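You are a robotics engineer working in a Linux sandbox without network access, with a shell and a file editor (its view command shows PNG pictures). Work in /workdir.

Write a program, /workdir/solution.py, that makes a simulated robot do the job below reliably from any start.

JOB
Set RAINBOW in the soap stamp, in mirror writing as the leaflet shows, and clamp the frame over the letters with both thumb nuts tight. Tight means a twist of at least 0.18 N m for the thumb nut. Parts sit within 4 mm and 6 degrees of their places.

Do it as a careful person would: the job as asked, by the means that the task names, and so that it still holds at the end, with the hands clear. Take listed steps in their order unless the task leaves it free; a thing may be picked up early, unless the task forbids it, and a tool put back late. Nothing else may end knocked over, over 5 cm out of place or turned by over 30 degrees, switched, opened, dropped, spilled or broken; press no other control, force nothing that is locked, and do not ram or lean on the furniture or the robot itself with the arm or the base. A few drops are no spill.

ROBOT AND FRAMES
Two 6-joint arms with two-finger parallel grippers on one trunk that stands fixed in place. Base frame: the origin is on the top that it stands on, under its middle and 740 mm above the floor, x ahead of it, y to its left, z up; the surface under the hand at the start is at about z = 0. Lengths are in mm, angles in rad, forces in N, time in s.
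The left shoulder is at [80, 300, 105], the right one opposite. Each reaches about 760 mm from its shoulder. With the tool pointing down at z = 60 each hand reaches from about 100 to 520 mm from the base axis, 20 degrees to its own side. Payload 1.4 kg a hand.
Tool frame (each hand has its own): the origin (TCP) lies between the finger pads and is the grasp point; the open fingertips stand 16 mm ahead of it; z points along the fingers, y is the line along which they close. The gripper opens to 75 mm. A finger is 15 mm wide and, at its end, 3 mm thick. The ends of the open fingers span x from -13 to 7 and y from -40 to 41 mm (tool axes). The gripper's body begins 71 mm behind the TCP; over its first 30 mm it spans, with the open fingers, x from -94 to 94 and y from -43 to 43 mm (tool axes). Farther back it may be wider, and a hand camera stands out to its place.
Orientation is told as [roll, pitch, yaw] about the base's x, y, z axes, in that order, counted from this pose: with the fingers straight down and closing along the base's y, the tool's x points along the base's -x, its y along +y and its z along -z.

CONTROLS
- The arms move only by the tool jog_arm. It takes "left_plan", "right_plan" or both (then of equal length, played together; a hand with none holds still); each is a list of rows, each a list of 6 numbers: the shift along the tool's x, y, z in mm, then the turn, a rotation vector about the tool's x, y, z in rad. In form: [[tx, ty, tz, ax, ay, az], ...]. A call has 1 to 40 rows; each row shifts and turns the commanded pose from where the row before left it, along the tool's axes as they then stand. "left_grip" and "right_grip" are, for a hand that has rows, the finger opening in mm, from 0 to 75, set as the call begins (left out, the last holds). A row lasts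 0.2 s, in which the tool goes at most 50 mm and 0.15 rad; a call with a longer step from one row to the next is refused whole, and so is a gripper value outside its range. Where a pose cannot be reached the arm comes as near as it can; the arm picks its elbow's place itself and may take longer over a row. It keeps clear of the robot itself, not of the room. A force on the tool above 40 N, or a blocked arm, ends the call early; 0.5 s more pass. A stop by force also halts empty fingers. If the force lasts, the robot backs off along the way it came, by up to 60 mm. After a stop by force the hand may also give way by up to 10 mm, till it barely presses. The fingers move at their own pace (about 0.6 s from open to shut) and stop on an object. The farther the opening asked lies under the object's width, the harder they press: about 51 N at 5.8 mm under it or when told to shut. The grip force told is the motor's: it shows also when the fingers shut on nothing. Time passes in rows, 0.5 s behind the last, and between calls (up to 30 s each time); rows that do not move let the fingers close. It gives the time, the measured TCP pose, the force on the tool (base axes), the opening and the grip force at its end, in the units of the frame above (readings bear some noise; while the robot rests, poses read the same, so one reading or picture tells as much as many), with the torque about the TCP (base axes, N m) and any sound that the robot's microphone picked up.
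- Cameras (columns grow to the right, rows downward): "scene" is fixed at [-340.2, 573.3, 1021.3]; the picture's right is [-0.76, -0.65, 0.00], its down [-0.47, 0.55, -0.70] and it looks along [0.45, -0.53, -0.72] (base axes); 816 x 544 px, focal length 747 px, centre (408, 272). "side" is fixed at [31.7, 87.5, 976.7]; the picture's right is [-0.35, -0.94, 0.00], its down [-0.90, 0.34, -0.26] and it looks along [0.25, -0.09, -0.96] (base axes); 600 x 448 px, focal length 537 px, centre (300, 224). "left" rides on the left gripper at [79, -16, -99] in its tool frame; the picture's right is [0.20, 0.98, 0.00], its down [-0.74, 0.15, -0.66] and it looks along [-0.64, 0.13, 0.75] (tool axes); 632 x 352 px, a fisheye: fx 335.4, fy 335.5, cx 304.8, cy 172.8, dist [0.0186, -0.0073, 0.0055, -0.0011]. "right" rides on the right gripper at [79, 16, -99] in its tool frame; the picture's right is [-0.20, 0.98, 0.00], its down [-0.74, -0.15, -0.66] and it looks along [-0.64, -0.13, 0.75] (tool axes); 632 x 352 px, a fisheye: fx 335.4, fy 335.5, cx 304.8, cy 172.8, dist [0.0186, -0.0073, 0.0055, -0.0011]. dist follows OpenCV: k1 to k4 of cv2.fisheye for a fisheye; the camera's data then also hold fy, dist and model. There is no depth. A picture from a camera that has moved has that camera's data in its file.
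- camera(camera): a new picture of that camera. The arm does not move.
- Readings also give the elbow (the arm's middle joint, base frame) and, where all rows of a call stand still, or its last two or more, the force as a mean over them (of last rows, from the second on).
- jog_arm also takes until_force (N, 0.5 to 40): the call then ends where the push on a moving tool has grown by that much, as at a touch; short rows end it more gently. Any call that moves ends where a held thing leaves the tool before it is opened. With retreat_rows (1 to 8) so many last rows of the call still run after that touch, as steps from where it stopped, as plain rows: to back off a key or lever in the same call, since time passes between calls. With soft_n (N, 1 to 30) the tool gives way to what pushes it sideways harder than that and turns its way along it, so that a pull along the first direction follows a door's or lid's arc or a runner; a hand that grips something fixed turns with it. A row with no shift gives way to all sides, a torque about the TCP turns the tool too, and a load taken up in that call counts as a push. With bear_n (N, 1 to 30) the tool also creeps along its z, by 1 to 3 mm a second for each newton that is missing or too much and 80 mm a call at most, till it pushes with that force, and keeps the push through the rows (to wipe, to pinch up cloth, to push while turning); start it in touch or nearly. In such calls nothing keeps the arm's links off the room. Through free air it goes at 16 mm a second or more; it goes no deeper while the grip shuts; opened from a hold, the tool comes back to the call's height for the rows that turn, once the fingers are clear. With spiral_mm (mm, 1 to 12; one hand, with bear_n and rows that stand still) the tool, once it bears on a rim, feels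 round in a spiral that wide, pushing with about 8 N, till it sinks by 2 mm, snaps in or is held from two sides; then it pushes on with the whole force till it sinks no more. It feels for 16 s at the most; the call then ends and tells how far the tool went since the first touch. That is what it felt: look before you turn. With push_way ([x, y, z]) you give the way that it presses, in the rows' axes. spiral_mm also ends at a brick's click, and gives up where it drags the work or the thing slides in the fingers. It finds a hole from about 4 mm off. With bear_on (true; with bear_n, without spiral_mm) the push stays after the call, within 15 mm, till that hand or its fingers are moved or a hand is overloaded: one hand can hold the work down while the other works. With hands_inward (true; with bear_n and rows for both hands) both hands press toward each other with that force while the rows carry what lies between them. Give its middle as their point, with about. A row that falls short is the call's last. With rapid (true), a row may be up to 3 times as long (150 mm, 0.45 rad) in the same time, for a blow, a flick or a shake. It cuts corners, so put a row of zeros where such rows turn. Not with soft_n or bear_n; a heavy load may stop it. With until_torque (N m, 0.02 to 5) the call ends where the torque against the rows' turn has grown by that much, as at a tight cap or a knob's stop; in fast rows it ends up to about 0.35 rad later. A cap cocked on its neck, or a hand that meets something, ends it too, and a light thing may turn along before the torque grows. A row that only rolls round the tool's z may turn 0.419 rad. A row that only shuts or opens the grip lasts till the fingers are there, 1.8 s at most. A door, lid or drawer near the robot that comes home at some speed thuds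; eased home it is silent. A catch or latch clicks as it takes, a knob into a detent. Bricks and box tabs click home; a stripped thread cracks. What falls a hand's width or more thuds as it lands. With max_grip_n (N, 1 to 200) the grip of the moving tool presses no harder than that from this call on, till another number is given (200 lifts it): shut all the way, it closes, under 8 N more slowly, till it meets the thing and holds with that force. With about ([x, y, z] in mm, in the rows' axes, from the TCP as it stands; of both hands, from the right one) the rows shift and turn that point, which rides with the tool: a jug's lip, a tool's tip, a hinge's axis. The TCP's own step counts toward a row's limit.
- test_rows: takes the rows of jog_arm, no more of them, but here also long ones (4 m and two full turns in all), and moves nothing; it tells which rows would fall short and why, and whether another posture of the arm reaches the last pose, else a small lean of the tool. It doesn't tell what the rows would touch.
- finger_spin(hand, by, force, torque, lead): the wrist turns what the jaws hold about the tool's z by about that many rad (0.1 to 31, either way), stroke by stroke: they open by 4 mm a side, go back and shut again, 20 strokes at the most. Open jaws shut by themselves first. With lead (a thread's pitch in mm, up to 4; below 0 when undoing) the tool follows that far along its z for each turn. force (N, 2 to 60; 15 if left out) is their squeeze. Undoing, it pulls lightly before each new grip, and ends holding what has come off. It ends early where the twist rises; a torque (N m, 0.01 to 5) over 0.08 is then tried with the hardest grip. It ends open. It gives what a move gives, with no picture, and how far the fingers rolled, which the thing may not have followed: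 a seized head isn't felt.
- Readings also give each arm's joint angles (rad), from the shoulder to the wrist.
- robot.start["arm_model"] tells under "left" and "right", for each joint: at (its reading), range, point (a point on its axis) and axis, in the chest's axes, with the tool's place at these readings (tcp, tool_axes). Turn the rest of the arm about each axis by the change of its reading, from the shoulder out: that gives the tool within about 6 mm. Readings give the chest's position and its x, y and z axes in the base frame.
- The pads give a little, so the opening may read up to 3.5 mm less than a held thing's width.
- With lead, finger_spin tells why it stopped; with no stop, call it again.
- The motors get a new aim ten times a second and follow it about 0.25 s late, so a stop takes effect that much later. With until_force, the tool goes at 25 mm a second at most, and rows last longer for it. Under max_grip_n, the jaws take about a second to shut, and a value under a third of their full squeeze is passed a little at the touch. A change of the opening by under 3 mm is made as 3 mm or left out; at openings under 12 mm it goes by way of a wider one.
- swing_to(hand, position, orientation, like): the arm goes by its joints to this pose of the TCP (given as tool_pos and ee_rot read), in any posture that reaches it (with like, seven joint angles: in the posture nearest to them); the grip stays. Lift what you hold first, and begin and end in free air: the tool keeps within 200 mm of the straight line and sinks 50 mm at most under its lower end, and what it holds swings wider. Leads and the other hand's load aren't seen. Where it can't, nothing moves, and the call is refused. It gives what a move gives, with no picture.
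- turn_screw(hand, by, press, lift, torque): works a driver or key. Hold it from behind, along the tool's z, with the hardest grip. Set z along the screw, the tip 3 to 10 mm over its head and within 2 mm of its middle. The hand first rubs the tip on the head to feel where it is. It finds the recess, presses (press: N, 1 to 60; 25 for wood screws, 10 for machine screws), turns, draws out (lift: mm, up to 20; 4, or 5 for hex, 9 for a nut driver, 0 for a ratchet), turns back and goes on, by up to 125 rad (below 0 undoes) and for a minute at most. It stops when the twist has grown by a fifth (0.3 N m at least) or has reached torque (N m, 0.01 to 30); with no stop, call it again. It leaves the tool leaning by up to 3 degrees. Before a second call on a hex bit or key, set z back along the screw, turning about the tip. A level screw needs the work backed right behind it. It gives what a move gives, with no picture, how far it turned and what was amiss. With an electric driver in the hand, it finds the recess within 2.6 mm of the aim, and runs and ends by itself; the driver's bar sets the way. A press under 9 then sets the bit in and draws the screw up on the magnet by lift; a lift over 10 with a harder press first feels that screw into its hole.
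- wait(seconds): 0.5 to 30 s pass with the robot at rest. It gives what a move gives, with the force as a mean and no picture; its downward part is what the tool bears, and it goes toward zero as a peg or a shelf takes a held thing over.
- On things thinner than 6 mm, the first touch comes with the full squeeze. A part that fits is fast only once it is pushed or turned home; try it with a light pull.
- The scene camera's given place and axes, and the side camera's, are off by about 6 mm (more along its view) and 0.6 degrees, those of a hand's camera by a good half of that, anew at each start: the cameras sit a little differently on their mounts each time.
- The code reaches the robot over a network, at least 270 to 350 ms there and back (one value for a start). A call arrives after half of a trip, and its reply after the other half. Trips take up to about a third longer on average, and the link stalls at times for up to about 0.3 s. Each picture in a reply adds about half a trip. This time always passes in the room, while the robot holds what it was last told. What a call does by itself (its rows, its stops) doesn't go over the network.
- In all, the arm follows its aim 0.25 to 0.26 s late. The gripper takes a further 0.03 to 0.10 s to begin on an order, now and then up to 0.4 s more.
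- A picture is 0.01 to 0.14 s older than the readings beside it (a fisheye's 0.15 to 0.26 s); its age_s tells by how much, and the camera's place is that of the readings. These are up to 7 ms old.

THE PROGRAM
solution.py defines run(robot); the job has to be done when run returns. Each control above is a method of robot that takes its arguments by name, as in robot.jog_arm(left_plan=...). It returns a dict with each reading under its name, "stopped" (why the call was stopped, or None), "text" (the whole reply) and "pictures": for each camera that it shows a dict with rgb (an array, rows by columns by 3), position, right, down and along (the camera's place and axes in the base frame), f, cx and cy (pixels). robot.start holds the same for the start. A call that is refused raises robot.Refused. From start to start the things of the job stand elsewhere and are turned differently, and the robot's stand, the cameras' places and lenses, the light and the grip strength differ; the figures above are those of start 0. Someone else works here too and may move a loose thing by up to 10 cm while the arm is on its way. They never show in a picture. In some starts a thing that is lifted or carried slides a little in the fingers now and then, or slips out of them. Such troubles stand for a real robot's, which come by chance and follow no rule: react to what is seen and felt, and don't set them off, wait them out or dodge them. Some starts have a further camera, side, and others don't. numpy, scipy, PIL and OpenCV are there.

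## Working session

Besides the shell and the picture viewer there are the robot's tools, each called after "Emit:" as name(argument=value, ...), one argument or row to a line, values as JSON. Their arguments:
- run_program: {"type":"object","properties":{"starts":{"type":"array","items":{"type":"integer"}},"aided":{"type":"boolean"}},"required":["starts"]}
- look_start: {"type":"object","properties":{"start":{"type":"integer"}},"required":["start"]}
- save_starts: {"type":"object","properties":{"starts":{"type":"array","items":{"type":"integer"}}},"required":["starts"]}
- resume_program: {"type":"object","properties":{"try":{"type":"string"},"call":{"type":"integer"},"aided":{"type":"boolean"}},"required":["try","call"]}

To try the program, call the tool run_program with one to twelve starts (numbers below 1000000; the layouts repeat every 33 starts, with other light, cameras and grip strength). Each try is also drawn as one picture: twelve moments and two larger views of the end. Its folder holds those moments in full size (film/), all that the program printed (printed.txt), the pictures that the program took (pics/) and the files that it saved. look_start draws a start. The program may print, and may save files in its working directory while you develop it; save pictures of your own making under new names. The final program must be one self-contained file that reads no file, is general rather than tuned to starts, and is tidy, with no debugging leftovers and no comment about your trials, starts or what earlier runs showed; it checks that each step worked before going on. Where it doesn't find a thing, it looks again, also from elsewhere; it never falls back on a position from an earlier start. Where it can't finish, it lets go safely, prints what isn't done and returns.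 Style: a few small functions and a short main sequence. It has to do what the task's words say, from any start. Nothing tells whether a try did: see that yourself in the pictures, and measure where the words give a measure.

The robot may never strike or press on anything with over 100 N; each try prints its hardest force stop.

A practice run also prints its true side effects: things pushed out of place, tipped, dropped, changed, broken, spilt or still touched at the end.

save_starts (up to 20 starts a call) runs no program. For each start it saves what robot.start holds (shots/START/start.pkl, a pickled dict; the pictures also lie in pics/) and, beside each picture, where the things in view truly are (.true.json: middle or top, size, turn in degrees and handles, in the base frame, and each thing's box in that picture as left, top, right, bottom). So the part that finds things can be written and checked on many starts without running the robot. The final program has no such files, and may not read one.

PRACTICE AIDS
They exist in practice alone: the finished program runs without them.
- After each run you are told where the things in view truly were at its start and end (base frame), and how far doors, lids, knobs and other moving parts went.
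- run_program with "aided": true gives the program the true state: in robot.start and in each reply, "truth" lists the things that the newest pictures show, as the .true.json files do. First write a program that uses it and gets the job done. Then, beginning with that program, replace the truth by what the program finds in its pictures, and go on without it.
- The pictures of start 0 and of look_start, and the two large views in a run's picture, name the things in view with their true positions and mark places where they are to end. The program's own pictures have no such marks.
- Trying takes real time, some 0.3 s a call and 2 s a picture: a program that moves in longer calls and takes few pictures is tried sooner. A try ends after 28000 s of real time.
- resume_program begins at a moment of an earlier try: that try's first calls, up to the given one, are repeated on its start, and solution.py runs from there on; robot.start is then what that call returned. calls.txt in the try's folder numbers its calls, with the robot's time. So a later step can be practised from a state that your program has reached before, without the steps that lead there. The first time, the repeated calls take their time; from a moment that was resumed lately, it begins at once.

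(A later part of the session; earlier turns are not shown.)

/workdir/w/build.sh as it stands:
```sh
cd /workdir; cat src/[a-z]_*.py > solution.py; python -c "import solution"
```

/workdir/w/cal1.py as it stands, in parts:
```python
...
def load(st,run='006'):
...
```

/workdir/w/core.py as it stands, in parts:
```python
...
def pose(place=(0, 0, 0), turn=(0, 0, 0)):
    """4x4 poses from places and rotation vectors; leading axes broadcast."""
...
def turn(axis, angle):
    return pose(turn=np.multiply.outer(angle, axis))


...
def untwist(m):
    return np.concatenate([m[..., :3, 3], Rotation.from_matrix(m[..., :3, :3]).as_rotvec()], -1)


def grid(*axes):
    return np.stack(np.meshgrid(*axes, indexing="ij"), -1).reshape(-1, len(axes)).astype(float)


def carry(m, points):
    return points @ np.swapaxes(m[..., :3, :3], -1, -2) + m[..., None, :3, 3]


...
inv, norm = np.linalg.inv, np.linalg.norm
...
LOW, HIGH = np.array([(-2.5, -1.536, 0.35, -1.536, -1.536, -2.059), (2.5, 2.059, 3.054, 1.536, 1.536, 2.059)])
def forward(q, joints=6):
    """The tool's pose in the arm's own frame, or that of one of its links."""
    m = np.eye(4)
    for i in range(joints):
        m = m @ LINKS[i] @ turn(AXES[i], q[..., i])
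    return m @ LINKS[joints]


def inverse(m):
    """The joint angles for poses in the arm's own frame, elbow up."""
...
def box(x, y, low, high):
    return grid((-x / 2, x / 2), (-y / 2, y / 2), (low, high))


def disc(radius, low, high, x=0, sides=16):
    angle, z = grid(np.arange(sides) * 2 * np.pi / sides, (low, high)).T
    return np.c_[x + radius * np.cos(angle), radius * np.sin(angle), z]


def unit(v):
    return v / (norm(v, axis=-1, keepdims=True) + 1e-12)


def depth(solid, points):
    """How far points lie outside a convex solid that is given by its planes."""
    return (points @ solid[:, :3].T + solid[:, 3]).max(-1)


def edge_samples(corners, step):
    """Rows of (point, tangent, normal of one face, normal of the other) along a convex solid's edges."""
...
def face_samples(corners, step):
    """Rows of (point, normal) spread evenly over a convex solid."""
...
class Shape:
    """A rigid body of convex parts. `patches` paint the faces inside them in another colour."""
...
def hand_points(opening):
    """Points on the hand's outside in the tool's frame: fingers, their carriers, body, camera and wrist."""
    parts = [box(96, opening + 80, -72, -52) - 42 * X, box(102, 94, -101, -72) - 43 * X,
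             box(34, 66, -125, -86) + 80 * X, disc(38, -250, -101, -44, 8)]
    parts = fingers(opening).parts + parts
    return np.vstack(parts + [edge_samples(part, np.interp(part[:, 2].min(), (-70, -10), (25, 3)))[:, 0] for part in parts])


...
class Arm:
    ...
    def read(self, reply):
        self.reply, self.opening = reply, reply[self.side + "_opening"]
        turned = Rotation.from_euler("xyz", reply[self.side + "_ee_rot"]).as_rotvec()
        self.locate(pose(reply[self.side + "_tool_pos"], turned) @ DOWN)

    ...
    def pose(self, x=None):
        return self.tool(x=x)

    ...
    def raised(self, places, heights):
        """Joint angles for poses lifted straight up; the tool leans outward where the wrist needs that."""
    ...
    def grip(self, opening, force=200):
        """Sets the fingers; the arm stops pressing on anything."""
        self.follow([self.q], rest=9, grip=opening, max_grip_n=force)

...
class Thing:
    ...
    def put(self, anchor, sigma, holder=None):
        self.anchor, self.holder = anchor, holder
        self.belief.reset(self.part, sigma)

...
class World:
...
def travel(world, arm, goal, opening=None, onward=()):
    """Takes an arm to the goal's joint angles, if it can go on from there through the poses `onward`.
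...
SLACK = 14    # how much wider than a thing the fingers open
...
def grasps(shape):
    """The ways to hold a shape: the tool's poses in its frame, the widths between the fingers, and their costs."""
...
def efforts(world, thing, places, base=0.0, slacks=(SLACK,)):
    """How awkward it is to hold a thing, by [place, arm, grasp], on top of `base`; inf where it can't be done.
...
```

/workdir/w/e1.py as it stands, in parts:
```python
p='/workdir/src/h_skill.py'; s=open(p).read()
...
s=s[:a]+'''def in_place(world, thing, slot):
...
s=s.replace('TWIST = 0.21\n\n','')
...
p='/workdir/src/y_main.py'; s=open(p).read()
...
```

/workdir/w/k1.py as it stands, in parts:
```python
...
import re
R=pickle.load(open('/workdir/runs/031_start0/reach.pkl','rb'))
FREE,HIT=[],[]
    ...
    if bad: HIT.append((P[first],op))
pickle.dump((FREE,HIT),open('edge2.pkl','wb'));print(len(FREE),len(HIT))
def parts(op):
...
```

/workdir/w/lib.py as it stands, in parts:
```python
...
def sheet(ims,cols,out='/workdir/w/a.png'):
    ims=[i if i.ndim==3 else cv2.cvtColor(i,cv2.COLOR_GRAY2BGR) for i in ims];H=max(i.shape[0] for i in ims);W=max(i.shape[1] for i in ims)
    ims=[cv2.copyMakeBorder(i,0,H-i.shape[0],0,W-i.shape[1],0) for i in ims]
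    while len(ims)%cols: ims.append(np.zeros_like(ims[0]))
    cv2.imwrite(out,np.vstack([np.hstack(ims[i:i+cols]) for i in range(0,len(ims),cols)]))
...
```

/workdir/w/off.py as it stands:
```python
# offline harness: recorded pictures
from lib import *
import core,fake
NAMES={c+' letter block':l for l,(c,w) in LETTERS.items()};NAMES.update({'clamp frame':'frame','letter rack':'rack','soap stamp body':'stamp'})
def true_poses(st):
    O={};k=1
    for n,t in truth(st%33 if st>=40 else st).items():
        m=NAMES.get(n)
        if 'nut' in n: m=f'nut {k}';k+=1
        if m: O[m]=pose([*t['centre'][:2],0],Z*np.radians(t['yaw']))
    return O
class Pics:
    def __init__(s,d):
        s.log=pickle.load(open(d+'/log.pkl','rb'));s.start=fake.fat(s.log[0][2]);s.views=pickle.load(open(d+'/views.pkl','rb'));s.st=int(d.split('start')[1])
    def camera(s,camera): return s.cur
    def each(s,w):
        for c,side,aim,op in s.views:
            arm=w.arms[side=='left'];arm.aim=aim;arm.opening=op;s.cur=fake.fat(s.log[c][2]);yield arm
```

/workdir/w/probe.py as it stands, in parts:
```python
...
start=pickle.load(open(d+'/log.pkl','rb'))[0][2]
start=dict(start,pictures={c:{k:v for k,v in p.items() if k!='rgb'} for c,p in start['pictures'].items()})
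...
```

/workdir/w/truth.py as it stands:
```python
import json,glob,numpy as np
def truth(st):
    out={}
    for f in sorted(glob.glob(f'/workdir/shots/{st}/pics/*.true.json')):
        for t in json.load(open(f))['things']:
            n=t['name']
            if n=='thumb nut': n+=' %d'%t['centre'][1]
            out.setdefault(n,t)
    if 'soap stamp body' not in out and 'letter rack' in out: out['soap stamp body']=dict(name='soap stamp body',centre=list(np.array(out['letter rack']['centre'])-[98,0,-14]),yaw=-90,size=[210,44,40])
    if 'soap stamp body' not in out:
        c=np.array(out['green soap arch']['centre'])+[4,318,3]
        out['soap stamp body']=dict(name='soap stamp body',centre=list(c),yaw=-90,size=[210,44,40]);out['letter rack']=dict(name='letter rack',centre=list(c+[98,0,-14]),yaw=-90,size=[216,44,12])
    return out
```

```bash
cd /workdir/w; cat > k2.py <<'E'
from lib import *
from scipy.optimize import least_squares
FREE,HIT=pickle.load(open('edge2.pkl','rb'))
R=pickle.load(open('/workdir/runs/031_start0/reach.pkl','rb'))
import re,collections
print(collections.Counter(re.sub(r'[\d.,]+','',t)[:150] for P,t,op in R).most_common(8))
def data(L):
    W=[];U=[];S=[]
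    for P,op in L:
        pts=hand_points(34 if op>27 else 20);q=inverse(P)
        w=carry(P,pts);W.append(w+105*Z);U.append(carry(inv(forward(q,2)),w)+264*Z);S.append(carry(turn(Z,-q[0]),w)+105*Z)
    n=min(map(len,W));return [np.array([a[:n] if len(a)==n else a[np.linspace(0,len(a)-1,n).astype(int)] for a in A]) for A in (W,U,S)]
H=data(HIT);F=data(FREE)
def dist(p,D):
    W,U,S=D
    tent=np.vstack([box(76,204,0,p[0]),disc(p[1],p[0],p[2])]);pl=np.unique(ConvexHull(tent).equations.round(6),axis=0)
    a=depth(pl,W).min(1)-p[3]
    b=(norm(np.stack([S[...,0]-p[4],(abs(S[...,1])-p[5]).clip(0),S[...,2]-105],-1),axis=-1)).min(1)-p[6]
    c=(norm(np.stack([U[...,0],(abs(U[...,1])-p[7]).clip(0),U[...,2]-U[...,2].clip(0,264)],-1),axis=-1)).min(1)-p[8]
    return np.stack([a,b,c])
def res(p): return np.r_[dist(p,H).min(0)+1, (dist(p,F).min(0)-0).clip(None,0)]
r=least_squares(res,[10,38,70,2,20,10,36,10,30],loss='soft_l1',f_scale=2,diff_step=1e-2)
print(r.x);d=dist(r.x,H);print(np.bincount(d.argmin(0)));
for k in range(3): print(k,np.percentile(d.min(0)[d.argmin(0)==k],[0,5,25,50,75,95,100]) if (d.argmin(0)==k).any() else '')
print(np.percentile(dist(r.x,F).min(0),[0,2,5,25,50]))
E
OMP_NUM_THREADS=1 python k2.py
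```

```text
[('every row is in reach', 204), ("right hand would fall short: row      (row : the arm would meet the robot's body; short by  mm and  rad; no clear posture reaches the last pose from h", 41), ("right hand would fall short: row            (row : the arm would meet the robot's body; short by  mm and  rad; no clear posture reaches the last pose ", 40), ("right hand would fall short: row           (row : the arm would meet the robot's body; short by  mm and  rad; no clear posture reaches the last pose f", 38), ("right hand would fall short: row             (row : the arm would meet the robot's body; short by  mm and  rad; no clear posture reaches the last pose", 36), ("right hand would fall short: row        (row : the arm would meet the robot's body; short by  mm and  rad; no clear posture reaches the last pose from", 35), ("right hand would fall short: row       (row : the arm would meet the robot's body; short by  mm and  rad; no clear posture reaches the last pose from ", 33), ("right hand would fall short: row          (row : the arm would meet the robot's body; short by  mm and  rad; no clear posture reaches the last pose fr", 31)]
[  57.38   36.13   55.94   -2.76   86.05  106.77    3.63 -147.05  153.13]
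[ 58 278 173]
0 [-10.81 -10.02  -2.48  -0.1    2.89   7.83  14.65]
1 [-3.45 -2.65 -1.17  0.19  1.88  4.63 14.65]
2 [-5.57 -4.7  -1.55  0.05  1.97  9.82 52.38]
[-10.2   -4.63  -3.24  -1.09   0.73]
```

```bash
cd /workdir/w; cat > k3.py <<'E'
exec(open('k2.py').read().split('def dist')[0].replace('print(collections','(collections'))
def dist(p,D):
    W,U,S=D
    tent=np.vstack([box(76,204,0,p[0]),disc(p[1],p[0],p[2])]);pl=np.unique(ConvexHull(tent).equations.round(6),axis=0)
    a=depth(pl,W).min(1)-p[3]
    b=(norm(np.stack([S[...,0]-p[4],(abs(S[...,1])-p[5]).clip(0),S[...,2]-S[...,2].clip(p[9],105)],-1),axis=-1)).min(1)-p[6]
    c=(norm(np.stack([U[...,0],(abs(U[...,1])-p[7]).clip(0),U[...,2]-U[...,2].clip(0,264)],-1),axis=-1)).min(1)-p[8]
    return np.stack([a,b,c])
def res(p): return np.r_[dist(p,H).min(0)+1, (dist(p,F).min(0)-0).clip(None,0)]
for x0 in ([10,38,70,2,20,10,36,10,30,90],[20,38,50,4,10,20,40,5,35,50]):
    r=least_squares(res,x0,bounds=([2,20,30,-5,-5,0,20,0,15,0],[30,60,120,15,30,40,70,40,70,105]),loss='soft_l1',f_scale=2,diff_step=1e-2,max_nfev=30)
    print(r.x,r.cost);d=dist(r.x,H);print(np.bincount(d.argmin(0)));
    for k in range(3): print(k,np.percentile(d.min(0)[d.argmin(0)==k],[0,5,25,50,75,95,100]) if (d.argmin(0)==k).any() else '')
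    print(np.percentile(dist(r.x,F).min(0),[0,2,5,25,50]))
E
OMP_NUM_THREADS=1 python k3.py
```

```text
[ 30.    20.    95.44   6.49  30.     7.22  22.93   0.    15.   105.  ] 6540.936062348848
[205 256  48]
0 [-19.66 -10.88  -2.5    0.79   6.1   14.82  67.27]
1 [-20.12 -10.35  -2.42   0.9    5.59  13.2   19.68]
2 [-13.96 -12.13  -6.14   6.29   9.93  19.2   20.17]
[-20.66 -14.23  -9.98  -0.14   4.59]
[ 30.    33.01  30.     7.36   1.85   4.05  22.7    0.    30.65 105.  ] 8472.34910057303
[179   0 330]
0 [-19.33  -8.42  -2.92   1.43   6.2   12.77  46.98]
1 
2 [-29.61 -22.21  -3.61   1.93   6.19  10.89  22.08]
[-29.55 -24.88 -17.19  -0.13   4.85]
```

```bash
cd /workdir/w; cat probe.py resume.py; cat > t17.py <<'E'
from off import *
import core,base64
class R:
    def __init__(s,S): s.start=S
CASES=[(27,'nut 2'),(29,'nut 1'),(10,'nut 2'),(28,'O'),(24,'A'),(23,'O'),(16,'A'),(5,'A'),(32,'O')]
out=[]
for st,name in CASES:
    w=World(R(start(0)));O=true_poses(st)
    for t in w.things: t.put(O.get(t.name),t.sigma);t.sure=True
    th=[t for t in w.things if t.name==name][0]
    tools,widths,costs=grasps(th.shape)
    e0=efforts(w,th,th.pose()[None],costs)[0]
    w.own=[(Shape("black",[box(76,204,0,10),disc(36,10,70)],40),p) for s,p in w.own[1:]]
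    e=efforts(w,th,th.pose()[None],costs)[0]
    w.own=[];e2=efforts(w,th,th.pose()[None],costs)[0]
    print(st,name,th.pose()[:2,3],len(tools),(e0<np.inf).sum(1),(e<np.inf).sum(1),(e2<np.inf).sum(1),e0.min(1),e.min(1))
E
OMP_NUM_THREADS=1 python t17.py
```

```text
# python probe.py RUN LOOK script.py : solution.py = state before that look + probe(world) of the script
import sys,glob,pickle,zlib,base64,os
d=sorted(glob.glob(f'/workdir/runs/{sys.argv[1]}*'))[0]
n,call,side,wanted,state=[s for s in pickle.load(open(d+'/states.pkl','rb'))[0] if s[0]==int(sys.argv[2])][0]
start=pickle.load(open(d+'/log.pkl','rb'))[0][2]
start=dict(start,pictures={c:{k:v for k,v in p.items() if k!='rgb'} for c,p in start['pictures'].items()})
blob=base64.b85encode(zlib.compress(pickle.dumps(('',call,state,start)))).decode()
os.system('sh /workdir/w/build.sh')
open('/workdir/solution.py','a').write(f'\nimport zlib, base64\nDBG["resume"] = pickle.loads(zlib.decompress(base64.b85decode({blob!r})))\n'+open(sys.argv[3]).read()+'''
def _run(tap):
    w = World(tap); set_state(w, DBG.pop('resume')[2]); probe(w)
''')
print(os.path.basename(d),'call',call)
# python resume.py RUN NAME : builds solution.py so that it goes on at that mount of that run
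import sys,glob,pickle,zlib,base64,os
d=sorted(glob.glob(f'/workdir/runs/{sys.argv[1]}*'))[0];name=sys.argv[2]
call,state=pickle.load(open(d+'/states.pkl','rb'))[1][name]
start=pickle.load(open(d+'/log.pkl','rb'))[0][2]
start=dict(start,pictures={c:{k:v for k,v in p.items() if k!='rgb'} for c,p in start['pictures'].items()})
blob=base64.b85encode(zlib.compress(pickle.dumps((name,call,state,start)))).decode()
os.system('sh /workdir/w/build.sh')
open('/workdir/solution.py','a').write(f'\nimport zlib, base64\nDBG["resume"] = pickle.loads(zlib.decompress(base64.b85decode({blob!r})))\n')
print(os.path.basename(d),'call',call,len(blob))
27 nut 2 [134. 262.] 324 [0 0] [11 72] [ 19 168] [inf inf] [2.33 0.31]
29 nut 1 [127. 238.] 324 [3 7] [36 83] [ 48 173] [4.26 2.1 ] [2.46 0.34]
10 nut 2 [151. 257.] 324 [ 2 27] [ 16 118] [ 20 180] [2.88 1.08] [1.85 0.23]
28 O [126. 346.] 856 [0 6] [  0 109] [  9 165] [ inf 3.45] [inf 0.6]
24 A [141. 290.] 856 [ 0 12] [  4 102] [ 14 178] [ inf 2.79] [3.89 0.35]
23 O [ 149. -314.] 856 [24  0] [118   0] [169  10] [2.64  inf] [0.3 inf]
16 A [149. 286.] 856 [ 0 26] [ 18 134] [ 18 144] [ inf 2.21] [2.84 0.26]
5 A [117. 219.] 856 [12 12] [ 39 114] [ 39 161] [5.17 3.56] [2.64 0.68]
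32 O [ 167. -290.] 856 [106  12] [136  12] [170  12] [1.02 4.43] [0.31 2.78]
```

```bash
cd /workdir/w; cat > t18.py <<'E'
from off import *
import core,base64,zlib
class R:
    def __init__(s,S): s.start=S
CASES=[(27,'nut 2'),(29,'nut 1'),(28,'O'),(24,'A'),(23,'O')]
out=[]
for st,name in CASES:
    w=World(R(start(0)));O=true_poses(st)
    for t in w.things: t.put(O.get(t.name),t.sigma);t.sure=True
    th=[t for t in w.things if t.name==name][0]
    tools,widths,costs=grasps(th.shape)
    w.own=[(Shape("black",[box(76,204,0,10),disc(36,10,70)],40),p) for s,p in w.own[1:]]
    e=efforts(w,th,th.pose()[None],costs)[0]
    a=int(th.pose()[1,3]>0)
    for g in np.nonzero(e[a]<np.inf)[0]: out.append((st,a,int(g),float(widths[g]),(th.pose()@tools[g]).round(4).tolist(),float(e[a,g])))
print(len(out))
os.system('sh build.sh')
open('/workdir/solution.py','a').write(f'\nCAND={out!r}\n'+'''
def _run(tap):
    world = World(tap); out = []
    for st, a, g, width, hold, cost in sorted(CAND, key=lambda c: (c[1], c[3])):
        arm = world.arms[a]; hold = np.array(hold)
        if abs(arm.opening - width - SLACK) > 3.2:
            travel(world, arm, np.array([.2, -.1, 1.7, 1.3, 0, 0]) * arm.mirror, width + SLACK); arm.grip(width + SLACK)
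        inward = unit((arm.base[:3, 3] - hold[:3, 3]) * (1, 1, 0)); res = []
        for ends in ([pose(inward * d) @ hold for d in (-12, -8, -4, 0, 4, 8, 12, 16, 20)], [pose(Z * d) @ hold for d in (0, 10, 20, 30, 45, 60, 80)], [hold @ pose(-Z * d) for d in (0, 12, 25, 40, 55)]):
            q = np.array([arm.raised(p, 0) for p in ends]); out0 = arm.raised(pose(-inward * 60) @ ends[0], 30)
            places = forward(np.vstack([np.linspace(arm.aim, out0, 7), q]).clip(LOW + .003, HIGH - .003))
            res.append(tap.r.test_rows(**{arm.side + '_plan': untwist(inv(places[:-1]) @ places[1:]).round(4).tolist()})['text'])
        out.append((st, a, g, width, hold, cost, res, arm.raised(hold, 0)))
    pickle.dump(out, open('near.pkl', 'wb'))
''')
E
OMP_NUM_THREADS=1 python t18.py
```

```text
484
```

Emit:
run_program(
  starts=[0],
  aided=true,
)

```text
start 0: the program ran to its end; ended at 549 s after 1475 calls; force stops 0; side effects: none; picture: runs/035_start0/film.png
truly, at the start (base frame, mm): red letter block middle [395.0, -165.0, 15.0], turned 26.0 degrees; orange letter block middle [330.0, 1.0, 15.0], turned -125.0 degrees; yellow letter block middle [261.0, 106.0, 15.0], turned 154.0 degrees; green letter block middle [150.0, 113.0, 15.0], turned -136.0 degrees; teal letter block middle [381.0, -101.0, 15.0], turned 165.0 degrees; blue letter block middle [76.0, -103.0, 15.0], turned 0.0 degrees; purple letter block middle [217.0, 20.0, 15.0], turned 8.0 degrees; clamp frame middle [292.0, -329.0, 4.0], turned -5.0 degrees; thumb nut middle [306.0, 121.0, 6.0], turned 64.0 degrees; thumb nut middle [146.0, -212.0, 6.0], turned 5.0 degrees; red soap arch middle [298.0, -442.0, 27.0], turned -86.0 degrees; letter rack middle [315.0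, -140.0, 6.0], turned -90.0 degrees; stamp leaflet middle [552.0, -106.0, 133.0], turned -93.0 degrees; soap stamp body middle [217.0, -140.0, 20.0], turned -90.0 degrees; green soap arch middle [213.0, -458.0, 17.0], turned -94.0 degrees; yellow soap arch middle [355.0, -600.0, 20.0], turned -93.0 degrees
truly, at the end (base frame, mm): red letter block middle [395.0, -165.0, 15.0], turned 26.0 degrees; orange letter block middle [330.0, 1.0, 15.0], turned -125.0 degrees; yellow letter block middle [261.0, 106.0, 15.0], turned 154.0 degrees; green letter block middle [150.0, 113.0, 15.0], turned -136.0 degrees; teal letter block middle [381.0, -101.0, 15.0], turned 165.0 degrees; blue letter block middle [76.0, -103.0, 15.0], turned 0.0 degrees; purple letter block middle [217.0, 20.0, 15.0], turned 8.0 degrees; clamp frame middle [292.0, -329.0, 4.0], turned -5.0 degrees; thumb nut middle [306.0, 121.0, 6.0], turned 64.0 degrees; thumb nut middle [146.0, -212.0, 6.0], turned 5.0 degrees; green soap arch middle [213.0, -458.0, 17.0], turned -94.0 degrees; red soap arch middle [298.0, -442.0, 27.0], turned -86.0 degrees; rainbow mould middle [240.0, -600.0, 20.0], turned -90.0 degrees; yellow soap arch middle [355.0, -600.0, 20.0], turned -93.0 degrees; blue soap arch middle [215.0, -740.0, 13.0], turned -85.0 degrees; orange soap arch middle [300.0, -755.0, 24.0], turned -87.0 degrees
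cpu 9
```

```bash
cd /workdir/w; cat > k4.py <<'E'
from lib import *
import re
R=pickle.load(open('/workdir/runs/035_start0/near.pkl','rb'))
def first(t,n):
    if 'short' not in t: return n
    return min(int(k) for k in re.findall(r'\d+',t.split('(')[0]))-8
rows=[]
for st,a,g,width,hold,cost,res,q in R:
    base=np.array([60,300*(2*a-1),0]);inward=unit((base-hold[:3,3])*(1,1,0))
    f=[first(t,n) for t,n in zip(res,(9,7,5))]
    pts=carry(hold,hand_points(2*round((width+14)/2)))
    rad=np.hypot(*(pts[:,:2]-base[:2]).T)
    rows.append((st,g,*f,cost,np.degrees(np.arcsin(hold[:3,2]@inward)),np.degrees(np.arccos(-hold[2,2])),np.degrees(q[5]),rad[pts[:,2]<40].min(),rad[(pts[:,2]>40)&(pts[:,2]<130)].min(),rad[pts[:,2]>130].min(),q[1],q[2],q[3]))
rows=np.array(rows);pickle.dump(rows,open('near.pkl','wb'))
for st in np.unique(rows[:,0]):
    r=rows[rows[:,0]==st];print(st,len(r),'margin hist',np.bincount(r[:,2].clip(0).astype(int),minlength=10),'up ok',(r[:,3]==7).sum(),'back ok',(r[:,4]==5).sum())
    r=r[np.lexsort((r[:,5],-r[:,2]))]
    print(r[:9,1:].round(1))
print([t for x in R[:200] for t in x[6] if 'short' in t and 'body' not in t][:3])
E
OMP_NUM_THREADS=1 python k4.py
```

```text
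23.0 118 margin hist [79  9  4  0  4  4  2  0  0 16] up ok 24 back ok 26
[[332.    9.    7.    5.    1.8  15.9  30.   22.   73.3  76.   46.2   0.    2.4   1.2]
 [334.    9.    7.    5.    1.9  15.4  30.   22.3  72.   73.9  45.8   0.    2.5   1.2]
 [330.    9.    7.    5.    2.1  16.3  30.   21.8  74.3  77.6  46.6   0.    2.4   1.2]
 [336.    9.    7.    5.    2.2  14.9  30.   22.5  70.9  71.9  45.5  -0.    2.5   1.2]
 [328.    9.    7.    5.    2.3  16.7  30.   21.6  75.3  79.3  47.1   0.    2.4   1.1]
 [344.    9.    7.    5.    2.5  22.9  45.   16.1  72.1  78.5  62.7   0.3   2.4   1.2]
 [333.    9.    7.    5.    2.5  16.3  30.   21.8  74.3  77.1  46.6   0.    2.4   1.2]
 [335.    9.    7.    5.    2.6  15.8  30.   22.1  73.   75.2  46.1   0.    2.4   1.2]
 [331.    9.    7.    5.    2.8  16.7  30.   21.6  75.3  78.3  47.1   0.    2.4   1.2]]
24.0 102 margin hist [70  0  4  2  5  3  2  0  0 16] up ok 13 back ok 26
[[548.    9.    5.    5.    1.9  17.7  30.  -19.1  63.   67.6  36.4   0.    2.5   1.2]
 [550.    9.    5.    5.    1.9  17.2  30.  -19.3  61.7  65.4  35.8   0.    2.5   1.2]
 [546.    9.    5.    5.    2.1  18.1  30.  -18.9  64.1  70.9  36.9   0.    2.5   1.2]
 [552.    9.    4.    5.    2.3  16.7  30.  -19.6  60.3  63.8  35.3  -0.    2.5   1.2]
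 [544.    9.    7.    5.    2.3  18.5  30.  -18.8  65.3  72.4  37.5   0.    2.4   1.2]
 [560.    9.    5.    5.    2.5  25.5  45.  -13.9  61.4  70.   56.2   0.3   2.4   1.2]
 [549.    9.    5.    5.    2.5  18.1  30.  -18.9  64.2  68.4  36.9   0.    2.4   1.2]
 [551.    9.    5.    5.    2.6  17.6  30.  -19.2  62.8  66.   36.2   0.    2.4   1.2]
 [547.    9.    7.    5.    2.8  18.5  30.  -18.8  65.3  69.7  37.5   0.    2.4   1.2]]
27.0 72 margin hist [59  2  1  2  4  0  0  0  0  4] up ok 3 back ok 10
[[210.    9.    5.    5.    1.5  14.1  20.  -19.5  63.8  31.   27.   -0.1   2.5   1.1]
 [211.    9.    5.    5.    1.8  14.2  20.  -19.4  64.3  31.3  27.   -0.1   2.5   1.1]
 [231.    9.    4.    5.    2.2  13.3  30.  -22.5  60.1  51.3  43.1   0.    2.5   1.1]
 [213.    9.    7.    5.    3.   21.3  30.  -15.7  64.1  58.4  35.1   0.1   2.4   1.1]
 [208.    4.    2.    5.    0.8   7.   10.  -24.1  63.3  27.4  27.1  -0.3   2.6   1. ]
 [209.    4.    2.    5.    1.1   7.   10.  -24.1  63.5  27.4  27.1  -0.3   2.6   1.1]
 [228.    4.    0.    5.    1.5   8.6  20.  -28.   59.4  43.7  43.4  -0.2   2.6   1.1]
 [229.    4.    0.    5.    1.7   8.7  20.  -27.9  59.6  43.8  43.4  -0.2   2.6   1.1]
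 [192.    3.    7.    5.    1.9  18.   20.  -10.9  70.2  32.5  16.8  -0.1   2.5   1.1]]
28.0 109 margin hist [77  5  1  1  9  9  5  2  0  0] up ok 22 back ok 26
[[343.    7.    7.    5.    4.4  40.2  45.   -7.1  70.9  86.8  74.5   0.4   2.3   1.3]
 [341.    7.    7.    5.    5.5  40.4  45.   -7.   72.3  95.9  75.9   0.4   2.3   1.3]
 [344.    6.    7.    5.    3.   39.8  45.   -7.2  66.9  82.6  70.3   0.4   2.3   1.3]
 [346.    6.    7.    5.    3.2  39.6  45.   -7.3  65.2  79.5  68.5   0.3   2.3   1.3]
 [329.    6.    7.    5.    3.2  27.2  30.   -9.5  74.4  83.7  42.3   0.1   2.4   1.2]
 [345.    6.    7.    5.    4.1  40.   45.   -7.1  69.3  83.6  72.8   0.4   2.3   1.3]
 [347.    6.    7.    5.    4.2  39.9  45.   -7.2  67.6  80.   71.    0.3   2.3   1.3]
 [332.    5.    7.    5.    2.1  26.9  30.   -9.7  69.4  79.5  37.1   0.1   2.4   1.2]
 [334.    5.    7.    5.    2.2  26.7  30.   -9.8  67.3  76.4  34.9   0.1   2.4   1.2]]
29.0 83 margin hist [63  2  4  3  0  3  2  2  0  4] up ok 11 back ok 12
[[ 84.    9.    7.    5.    1.6  14.4  20.  -19.7  72.2  38.5  32.   -0.1   2.5   1.1]
 [ 85.    9.    7.    5.    2.   14.5  20.  -19.6  72.6  38.8  32.1  -0.1   2.5   1.1]
 [105.    9.    7.    5.    2.2  13.8  30.  -23.3  68.4  59.6  49.7   0.    2.5   1.1]
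 [ 69.    9.    7.    5.    3.5  27.3  30.   -8.6  78.6  77.2  47.9   0.2   2.4   1.1]
 [ 82.    7.    7.    5.    0.9   7.2  10.  -24.2  71.7  31.4  32.1  -0.3   2.6   1. ]
 [ 83.    7.    7.    5.    1.2   7.2  10.  -24.2  71.9  31.4  32.1  -0.3   2.6   1. ]
 [102.    6.    7.    5.    1.5   9.   20.  -28.8  67.6  49.7  50.   -0.2   2.6   1.1]
 [103.    6.    7.    5.    1.8   9.1  20.  -28.7  67.9  49.7  49.9  -0.2   2.6   1.1]
 [ 66.    5.    7.    5.    1.9  18.2  20.  -10.6  78.5  40.9  25.1  -0.    2.5   1.1]]
[]
```

```bash
cd /workdir/w; cat >> k4.py <<'E'
print('-----')
for st in (27,24,28):
    r=rows[rows[:,0]==st];seen={}
    for x in r: seen.setdefault((round(x[8]/5)*5,round(x[6]/3)*3,round(x[7])),[]).append((int(x[2]),int(x[3]),int(x[4])))
    print(st,' '.join(f'r{k[0]}/l{k[1]}:{max(v)[0]}' for k,v in sorted(seen.items())))
E
OMP_NUM_THREADS=1 python k4.py | sed -n '/-----/,$p'
```

```text
-----
27 r-95/l3:-1 r-75/l0:-1 r-60/l0:-1 r-45/l0:-1 r-40/l-6:-1 r-35/l3:0 r-30/l-18:-1 r-30/l0:0 r-30/l3:2 r-30/l9:4 r-25/l6:4 r-25/l12:9 r-20/l-9:-1 r-20/l15:9 r-15/l0:-1 r-15/l9:1 r-15/l21:9 r-10/l18:3 r-5/l-21:-2 r-5/l-9:-2 r-5/l0:-1 r-5/l9:-1 r0/l21:-1 r5/l18:-1 r10/l-9:-2 r10/l0:-1 r10/l9:-1 r15/l-18:-3 r15/l18:-1 r20/l-18:-3 r20/l9:-1 r25/l0:-1 r25/l12:-1 r30/l-9:-1 r30/l6:-1 r30/l6:-1 r35/l0:-1 r40/l-15:-1 r40/l3:-1 r50/l0:-1 r65/l0:-1 r105/l3:-1 r110/l3:-1
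24 r-90/l-15:-1 r-60/l-9:-1 r-60/l-6:-1 r-55/l-9:-1 r-40/l0:-1 r-35/l0:-1 r-25/l9:4 r-20/l18:9 r-15/l24:9 r-15/l27:9 r10/l24:0 r10/l27:0 r10/l36:5 r10/l39:6 r15/l12:-1 r20/l0:-1 r25/l0:-1 r30/l-12:-1 r35/l-12:-1 r60/l-24:-2 r65/l-24:-2 r70/l-24:-2
28 r-90/l0:-1 r-85/l0:-1 r-80/l0:-1 r-60/l-27:-1 r-60/l-24:-1 r-55/l-27:-1 r-55/l-6:-1 r-50/l-27:-1 r-50/l-6:-1 r-30/l-12:-1 r-25/l-12:-1 r-20/l0:2 r-15/l12:4 r-15/l15:5 r-10/l27:6 r-5/l39:7 r20/l15:-1 r30/l6:0 r30/l9:0 r40/l0:-1 r45/l0:-1 r60/l-6:-1 r65/l-6:-1 r95/l-12:-1
```

```bash
cd /workdir/w; cat > k5.py <<'E'
from lib import *
from scipy.optimize import minimize
import re
R=pickle.load(open('/workdir/runs/035_start0/near.pkl','rb'))
FREE,HIT=pickle.load(open('edge2.pkl','rb'))
def first(t,n):
    if 'short' not in t: return n
    return min(int(k) for k in re.findall(r'\d+',t.split('(')[0]))-7
F=[(P,op) for P,op in FREE];H=[(P,op) for P,op in HIT];F2=[];H2=[]
M=np.diag([1,-1,1,1.]);
for st,a,g,width,hold,cost,res,q in R:
    base=np.array([60,300*(2*a-1),105]);inward=unit((base-hold[:3,3])*(1,1,0));n=first(res[0],9);d=np.arange(-12,21,4)
    loc=lambda k:(lambda P:M@P@M if a else P)(pose(-base+inward*d[k]+(2,0,-4))@hold)
    if n>0: F2.append((loc(n-1),width+14))
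    if n<9 and n>=0: H2.append((loc(n),width+14))
s=lambda p,st:np.vstack([p,edge_samples(p,st)[:,0],face_samples(p,st)[:,0]])
# which points of the tool frame get how near to the upper arm's axis, over all free poses
G=grid(np.arange(-110,121,10),np.arange(-80,81,10),[-40,-60,-80,-100,-120,-150,-180])
def du(P):
    q=inverse(P);u=carry(inv(forward(q,2))@P,G)+264*Z;w=carry(P,G)
    a=norm(np.c_[u[:,:2],u[:,2]-u[:,2].clip(0,264)],axis=1);b=norm(np.c_[w[:,:2],w[:,2].clip(0)],axis=1)
    return np.minimum(a,b)
D=np.array([du(P) for P,op in F+F2]).min(0).reshape(24,17,7)
np.set_printoptions(linewidth=250)
for k,z in ((1,-60),(2,-80),(3,-100),(4,-120)):
    print(z,'rows y -80..80, cols x -110..120');print(D[:,::2,k].T.round().astype(int))
E
OMP_NUM_THREADS=1 python k5.py
```

```text
-60 rows y -80..80, cols x -110..120
[[15 17 12 10 11 11  5 10 10 13 12 11  8  7  4  4  4  3  3  3  2  4  3  4]
 [27 33 31 29 27 26 24 25 26 29 29 27 25 17 14  9  2  4  1  1  2  4  2  4]
 [42 46 50 46 44 45 44 45 45 46 47 45 38 30 23 15  7  4  3  2  1  1  3  1]
 [56 62 66 65 63 64 64 64 64 65 58 49 40 31 24 18  9  5  7  7  5  3  2  8]
 [72 78 83 84 83 83 83 84 82 73 65 57 49 43 36 29 25 24 25 21 18 11  5  5]
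 [71 70 71 71 71 72 70 68 68 63 55 47 40 34 31 31 34 36 31 23 14  5  4  4]
 [51 50 51 52 52 52 52 49 49 50 43 37 28 20 14 14 18 18 18 11  9  7  2  4]
 [32 30 32 33 32 33 33 32 31 30 28 26 19 12 11  7  2  1  7  0  9  4  6  5]
 [15 11 14 14 14 17 14 16 14 12 10 10  5 10  5  6  3  1  2  4  2  6  2  2]]
-80 rows y -80..80, cols x -110..120
[[20 22 17 10  9  9 10  9 14 17 12 12 14  6  6  2  3  4  4  3  2  3  2 11]
 [27 31 28 28 27 28 28 28 30 34 31 31 24 17  8  4  2  1  1  3  1  0  2  1]
 [41 45 45 45 46 47 46 47 49 52 51 43 33 23 13  5  4  2  0  2  3  1  5  1]
 [58 61 63 64 66 66 65 66 68 66 56 46 37 27 19 13 13 14 11  9  8  5  3  1]
 [75 79 80 83 85 85 85 85 81 72 63 55 47 40 35 32 32 31 30 28 23 17 12  4]
 [75 74 74 73 72 70 68 65 64 59 53 47 40 35 32 31 34 38 41 32 24 15  7  4]
 [56 55 55 53 53 50 49 46 44 44 38 31 26 21 15 12 15 22 23 21 17 13 10  2]
 [40 38 36 34 34 31 29 27 24 25 25 21 11  4 10  6  4 10  6  8  8  3  3  1]
 [27 24 20 15 16 13 10 12  6 10 10  8  8  6  2  5  2  3  1  2  4  5  5  4]]
-100 rows y -80..80, cols x -110..120
[[12 14  5  7 13 12 15  9 10 12 12 11  7 12  6  2  0  3  2  4  5  4  3  6]
 [16 18 23 23 27 30 31 28 27 27 29 27 24 17 12  7  2  4  1  1  2  1  3  5]
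 [34 35 38 43 45 46 46 45 45 46 47 45 36 28 19 11  4  3  0  0  0  5  3  5]
 [53 54 56 60 63 62 63 62 63 65 58 50 41 34 28 22 18 17 19 16 11  8  5  1]
 [73 73 75 78 81 81 81 80 81 76 67 60 52 47 42 38 36 36 36 32 29 22 16 11]
 [76 72 71 70 71 71 67 64 62 61 57 52 49 44 41 39 38 40 44 42 33 25 16 10]
 [57 53 51 50 52 52 50 45 42 42 39 37 33 31 26 22 20 21 26 32 26 21 13  8]
 [41 35 31 30 33 34 32 28 23 22 22 19 20 15 13 11  4  5 14 15 13  7  6  3]
 [29 20 13 11 16 17 15 15  8  3  8  5  7  3  4  1  4  3  2  1  3  1  2  5]]
-120 rows y -80..80, cols x -110..120
[[ 5  5 14 17 15 10 13  8  7  8  8 14 13 11  5  4  7  3  0  2  6  1  5  7]
 [15 17 23 28 21 18 20 17 20 26 27 26 28 19 10  4  3  4  4  3  2  3  3  1]
 [33 34 38 42 38 36 37 36 38 42 42 42 38 31 26 21 15  8  4  3  1  2  3  2]
 [52 53 56 60 57 56 57 56 57 60 60 59 52 45 38 33 27 23 21 18 15 11  7  5]
 [72 73 75 78 77 76 76 76 76 76 75 68 62 57 52 47 43 41 40 37 33 27 19 14]
 [78 75 73 73 74 68 63 59 57 56 57 58 58 56 51 48 46 46 47 50 42 33 25 18]
 [61 57 54 54 55 53 47 41 38 37 38 38 39 40 38 32 28 27 28 31 35 27 18 10]
 [45 40 37 36 38 42 34 27 21 19 22 19 19 21 23 19 14  9  9 15 18 15 12  7]
 [33 25 20 19 23 27 24 21 16 13 15  8  1  8  5  6  6  5  2  1  3  4  3  4]]
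```

```bash
cd /workdir/w; cat > k6.py <<'E'
exec(open('k5.py').read().split("s=lambda p,st")[0])
from scipy.optimize import least_squares
def prep(L):
    P=np.array([p for p,o in L]);return P,np.array([o for p,o in L]),inv(forward(inverse(P),2))@P
Hh,Ff=prep(H+H2),prep(F+F2)
def dist(p,D,upper=True):
    P,op,U=D;out=[]
    for c,r in (((0,0,8),p[0]),((p[1],0,-45),p[2]),((-44,0,-85),p[3]),((p[4],16,-100),p[5]),((-44,0,-170),p[6]),((20,0,-90),p[7])):
        c=np.array([c],float);w=carry(P,c)[:,0];u=carry(U,c)[:,0]+264*Z
        d=np.hypot(w[:,0],w[:,1])
        if upper: d=np.minimum(norm(np.c_[w[:,:2],w[:,2].clip(0)],axis=1),norm(np.c_[u[:,:2],u[:,2]-u[:,2].clip(0,264)],axis=1))
        out.append(d-r)
    return np.array(out)
for upper in (True,False):
    res=lambda p:np.r_[dist(p,Hh,upper).min(0).clip(0),dist(p,Ff,upper).min(0).clip(None,0)]
    r=least_squares(res,[55,-20,65,82,80,44,75,45],loss='soft_l1',f_scale=2)
    print(r.x,r.cost);d=dist(r.x,Hh,upper);print(np.bincount(d.argmin(0)),np.percentile(d.min(0),[25,50,75,90,95,100]),np.percentile(dist(r.x,Ff,upper).min(0),[0,2,5,10,25,50]))
E
OMP_NUM_THREADS=1 python k6.py
```

```text
[ 62.46 -20.98  96.18 102.39  76.5   59.59  75.53  35.57] 9540.739323676406
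[  2 245 301 374   1] [-12.58  -4.11   3.11  15.05  27.28  95.75] [-17.79 -13.73 -11.2   -8.27  -2.99   3.05]
[ 67.1  -19.88  76.04 125.66  91.43  63.94  44.43  50.2 ] 12778.851028752402
[ 20   0 552 351] [-17.23  -4.92   3.99  14.23  26.74  92.09] [-50.4  -28.5  -18.42 -14.2   -5.24   4.22]
```

```bash
cd /workdir/w; cat > k7.py <<'E'
exec(open('k5.py').read().split("F=[")[0])
for radii,k in (((50,85,48),.2),((55,95,55),.2),((55,100,60),.15),((50,105,55),.2),((60,110,65),.1)):
  s=''
  for ST in (23,24,27,28,29):
    rows=[]
    for st,a,g,width,hold,cost,res,q in R:
        if st!=ST: continue
        base=np.array([60,300*(2*a-1)]);c=carry(hold,np.array([(0,0,8),(-44,0,-85),(79,16*(1-2*a),-99)]))
        near=(norm(c[:,:2]-base,axis=1)-radii).min()
        rows.append((cost+k*max(15-near,0),first(res[0],9),first(res[1],7),first(res[2],5),near))
    rows=np.array(sorted(rows));ok=(rows[:,1]>=6)&(rows[:,3]==5)
    s+=f' | {ST}: {np.nonzero(ok)[0][:3]} n{rows[ok][0,4]:.0f} up{rows[ok][0,2]:.0f}'
  print(radii,k,s)
E
OMP_NUM_THREADS=1 python k7.py
```

```text
(50, 85, 48) 0.2  | 23: [ 5  9 14] n41 up7 | 24: [16 17 21] n33 up6 | 27: [ 7 12 17] n31 up6 | 28: [11 13 14] n31 up7 | 29: [2 5 9] n33 up7
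(55, 95, 55) 0.2  | 23: [ 5  9 13] n36 up7 | 24: [16 17 20] n28 up6 | 27: [ 6  9 10] n24 up6 | 28: [ 8  9 10] n24 up7 | 29: [2 5 9] n26 up7
(55, 100, 60) 0.15  | 23: [ 5  9 13] n34 up7 | 24: [15 16 19] n28 up6 | 27: [ 6  9 10] n19 up6 | 28: [3 4 6] n19 up7 | 29: [2 4 7] n21 up7
(50, 105, 55) 0.2  | 23: [ 4  7 10] n33 up7 | 24: [ 8 10 13] n33 up6 | 27: [ 6  9 10] n24 up6 | 28: [0 1 2] n24 up7 | 29: [2 4 6] n26 up7
(60, 110, 65) 0.1  | 23: [1 6 8] n28 up7 | 24: [ 8 10 14] n23 up6 | 27: [ 5  8 10] n14 up6 | 28: [0 2 5] n14 up7 | 29: [2 4 6] n16 up7
```

```bash
cd /workdir/w; cat > k8.py <<'E'
exec(open('k5.py').read().split("s=lambda p,st")[0])
qf=inverse(np.array([p for p,o in F+F2]));qh=inverse(np.array([p for p,o in H+H2]))
ims=[]
for i,j in ((2,3),(2,5),(2,4),(1,2),(4,5),(3,5)):
    im=np.full((330,400,3),255,np.uint8);al=np.vstack([qf,qh]);lo,hi=al.min(0),al.max(0)
    for q,c in ((qf,(0,160,0)),(qh,(0,0,255))):
        for v in q: cv2.circle(im,(int(10+380*(v[i]-lo[i])/(hi[i]-lo[i])),int(320-300*(v[j]-lo[j])/(hi[j]-lo[j]))),1,c,-1)
    cv2.putText(im,f'x q{i} {lo[i]:.2f}..{hi[i]:.2f}  y q{j} {lo[j]:.2f}..{hi[j]:.2f}',(5,14),0,.45,0,1);ims.append(im)
sheet(ims,3,'m1.png')
E
OMP_NUM_THREADS=1 python k8.py
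```

```text
(no output)
```

View /workdir/w/m1.png

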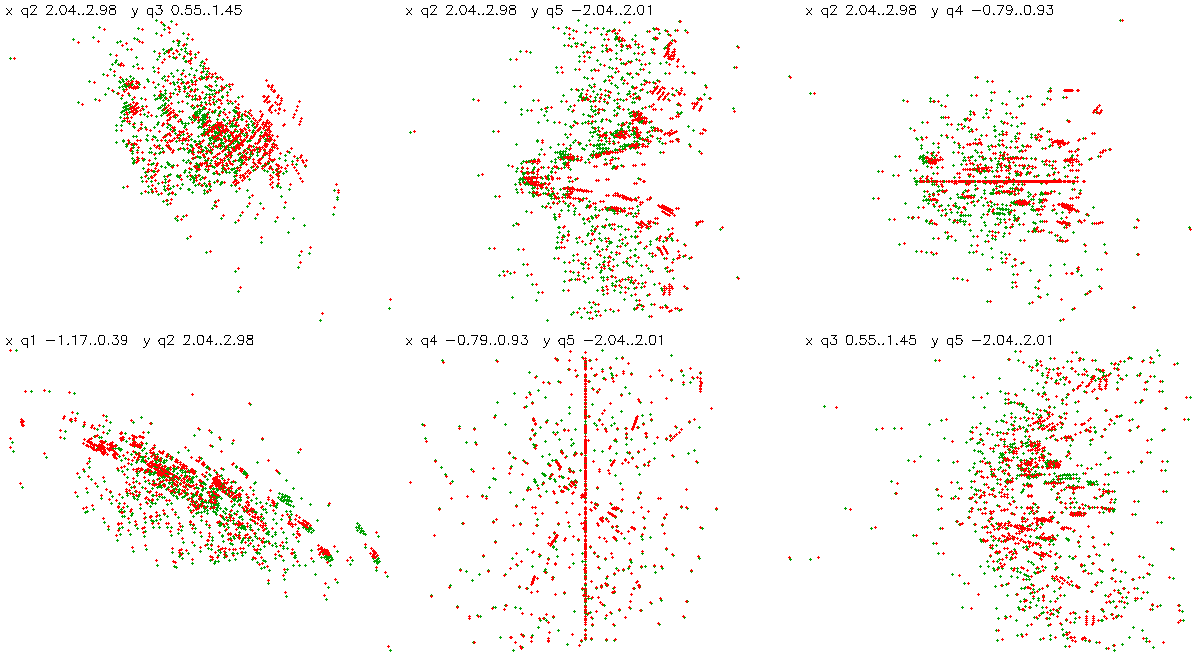

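```bash
cd /workdir/w; cat > k7.py <<'E'
exec(open('k5.py').read().split("F=[")[0])
for lim,k,col in ((2.3,8,0),(2.3,15,0),(2.3,15,25),(2.3,25,25),(2.35,15,30),(2.3,10,25)):
  s=''
  for ST in (23,24,27,28,29):
    rows=[]
    for st,a,g,width,hold,cost,res,q in R:
        if st!=ST: continue
        base=np.array([60,300*(2*a-1)]);c=carry(hold,hand_points(2*round(width/2+7)));c=c[c[:,2]<190]
        if norm(c[:,:2]-base,axis=1).min()<col: continue
        rows.append((cost+k*max(q[2]-lim,0),first(res[0],9),first(res[1],7),first(res[2],5)))
    rows=np.array(sorted(rows));ok=(rows[:,1]>=6)&(rows[:,3]==5)
    s+=f' | {ST}: {np.nonzero(ok)[0][:3]} up{rows[ok][0,2]:.0f}'
  print(lim,k,col,s)
E
OMP_NUM_THREADS=1 python k7.py
```

```text
2.3 8 0  | 23: [13 15 18] up7 | 24: [ 9 10 17] up6 | 27: [15 25 33] up6 | 28: [0 1 2] up7 | 29: [ 4  9 12] up7
2.3 15 0  | 23: [ 6 10 11] up7 | 24: [1 3 7] up7 | 27: [ 9 11 14] up6 | 28: [0 1 2] up7 | 29: [4 6 7] up7
2.3 15 25  | 23: [ 6 10 11] up7 | 24: [1 3 7] up7 | 27: [2 3 4] up6 | 28: [0 1 2] up7 | 29: [4 6 7] up7
2.3 25 25  | 23: [ 5 10 11] up7 | 24: [0 2 3] up7 | 27: [2 3 4] up7 | 28: [0 1 2] up7 | 29: [1 6 8] up7
2.35 15 30  | 23: [ 5  9 12] up7 | 24: [1 5 8] up6 | 27: [0 1] up7 | 28: [0 1 2] up7 | 29: [5 6 7] up7
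2.3 10 25  | 23: [ 6  9 10] up7 | 24: [3 6 8] up6 | 27: [ 2  4 11] up6 | 28: [0 1 2] up7 | 29: [3 5 7] up7
```

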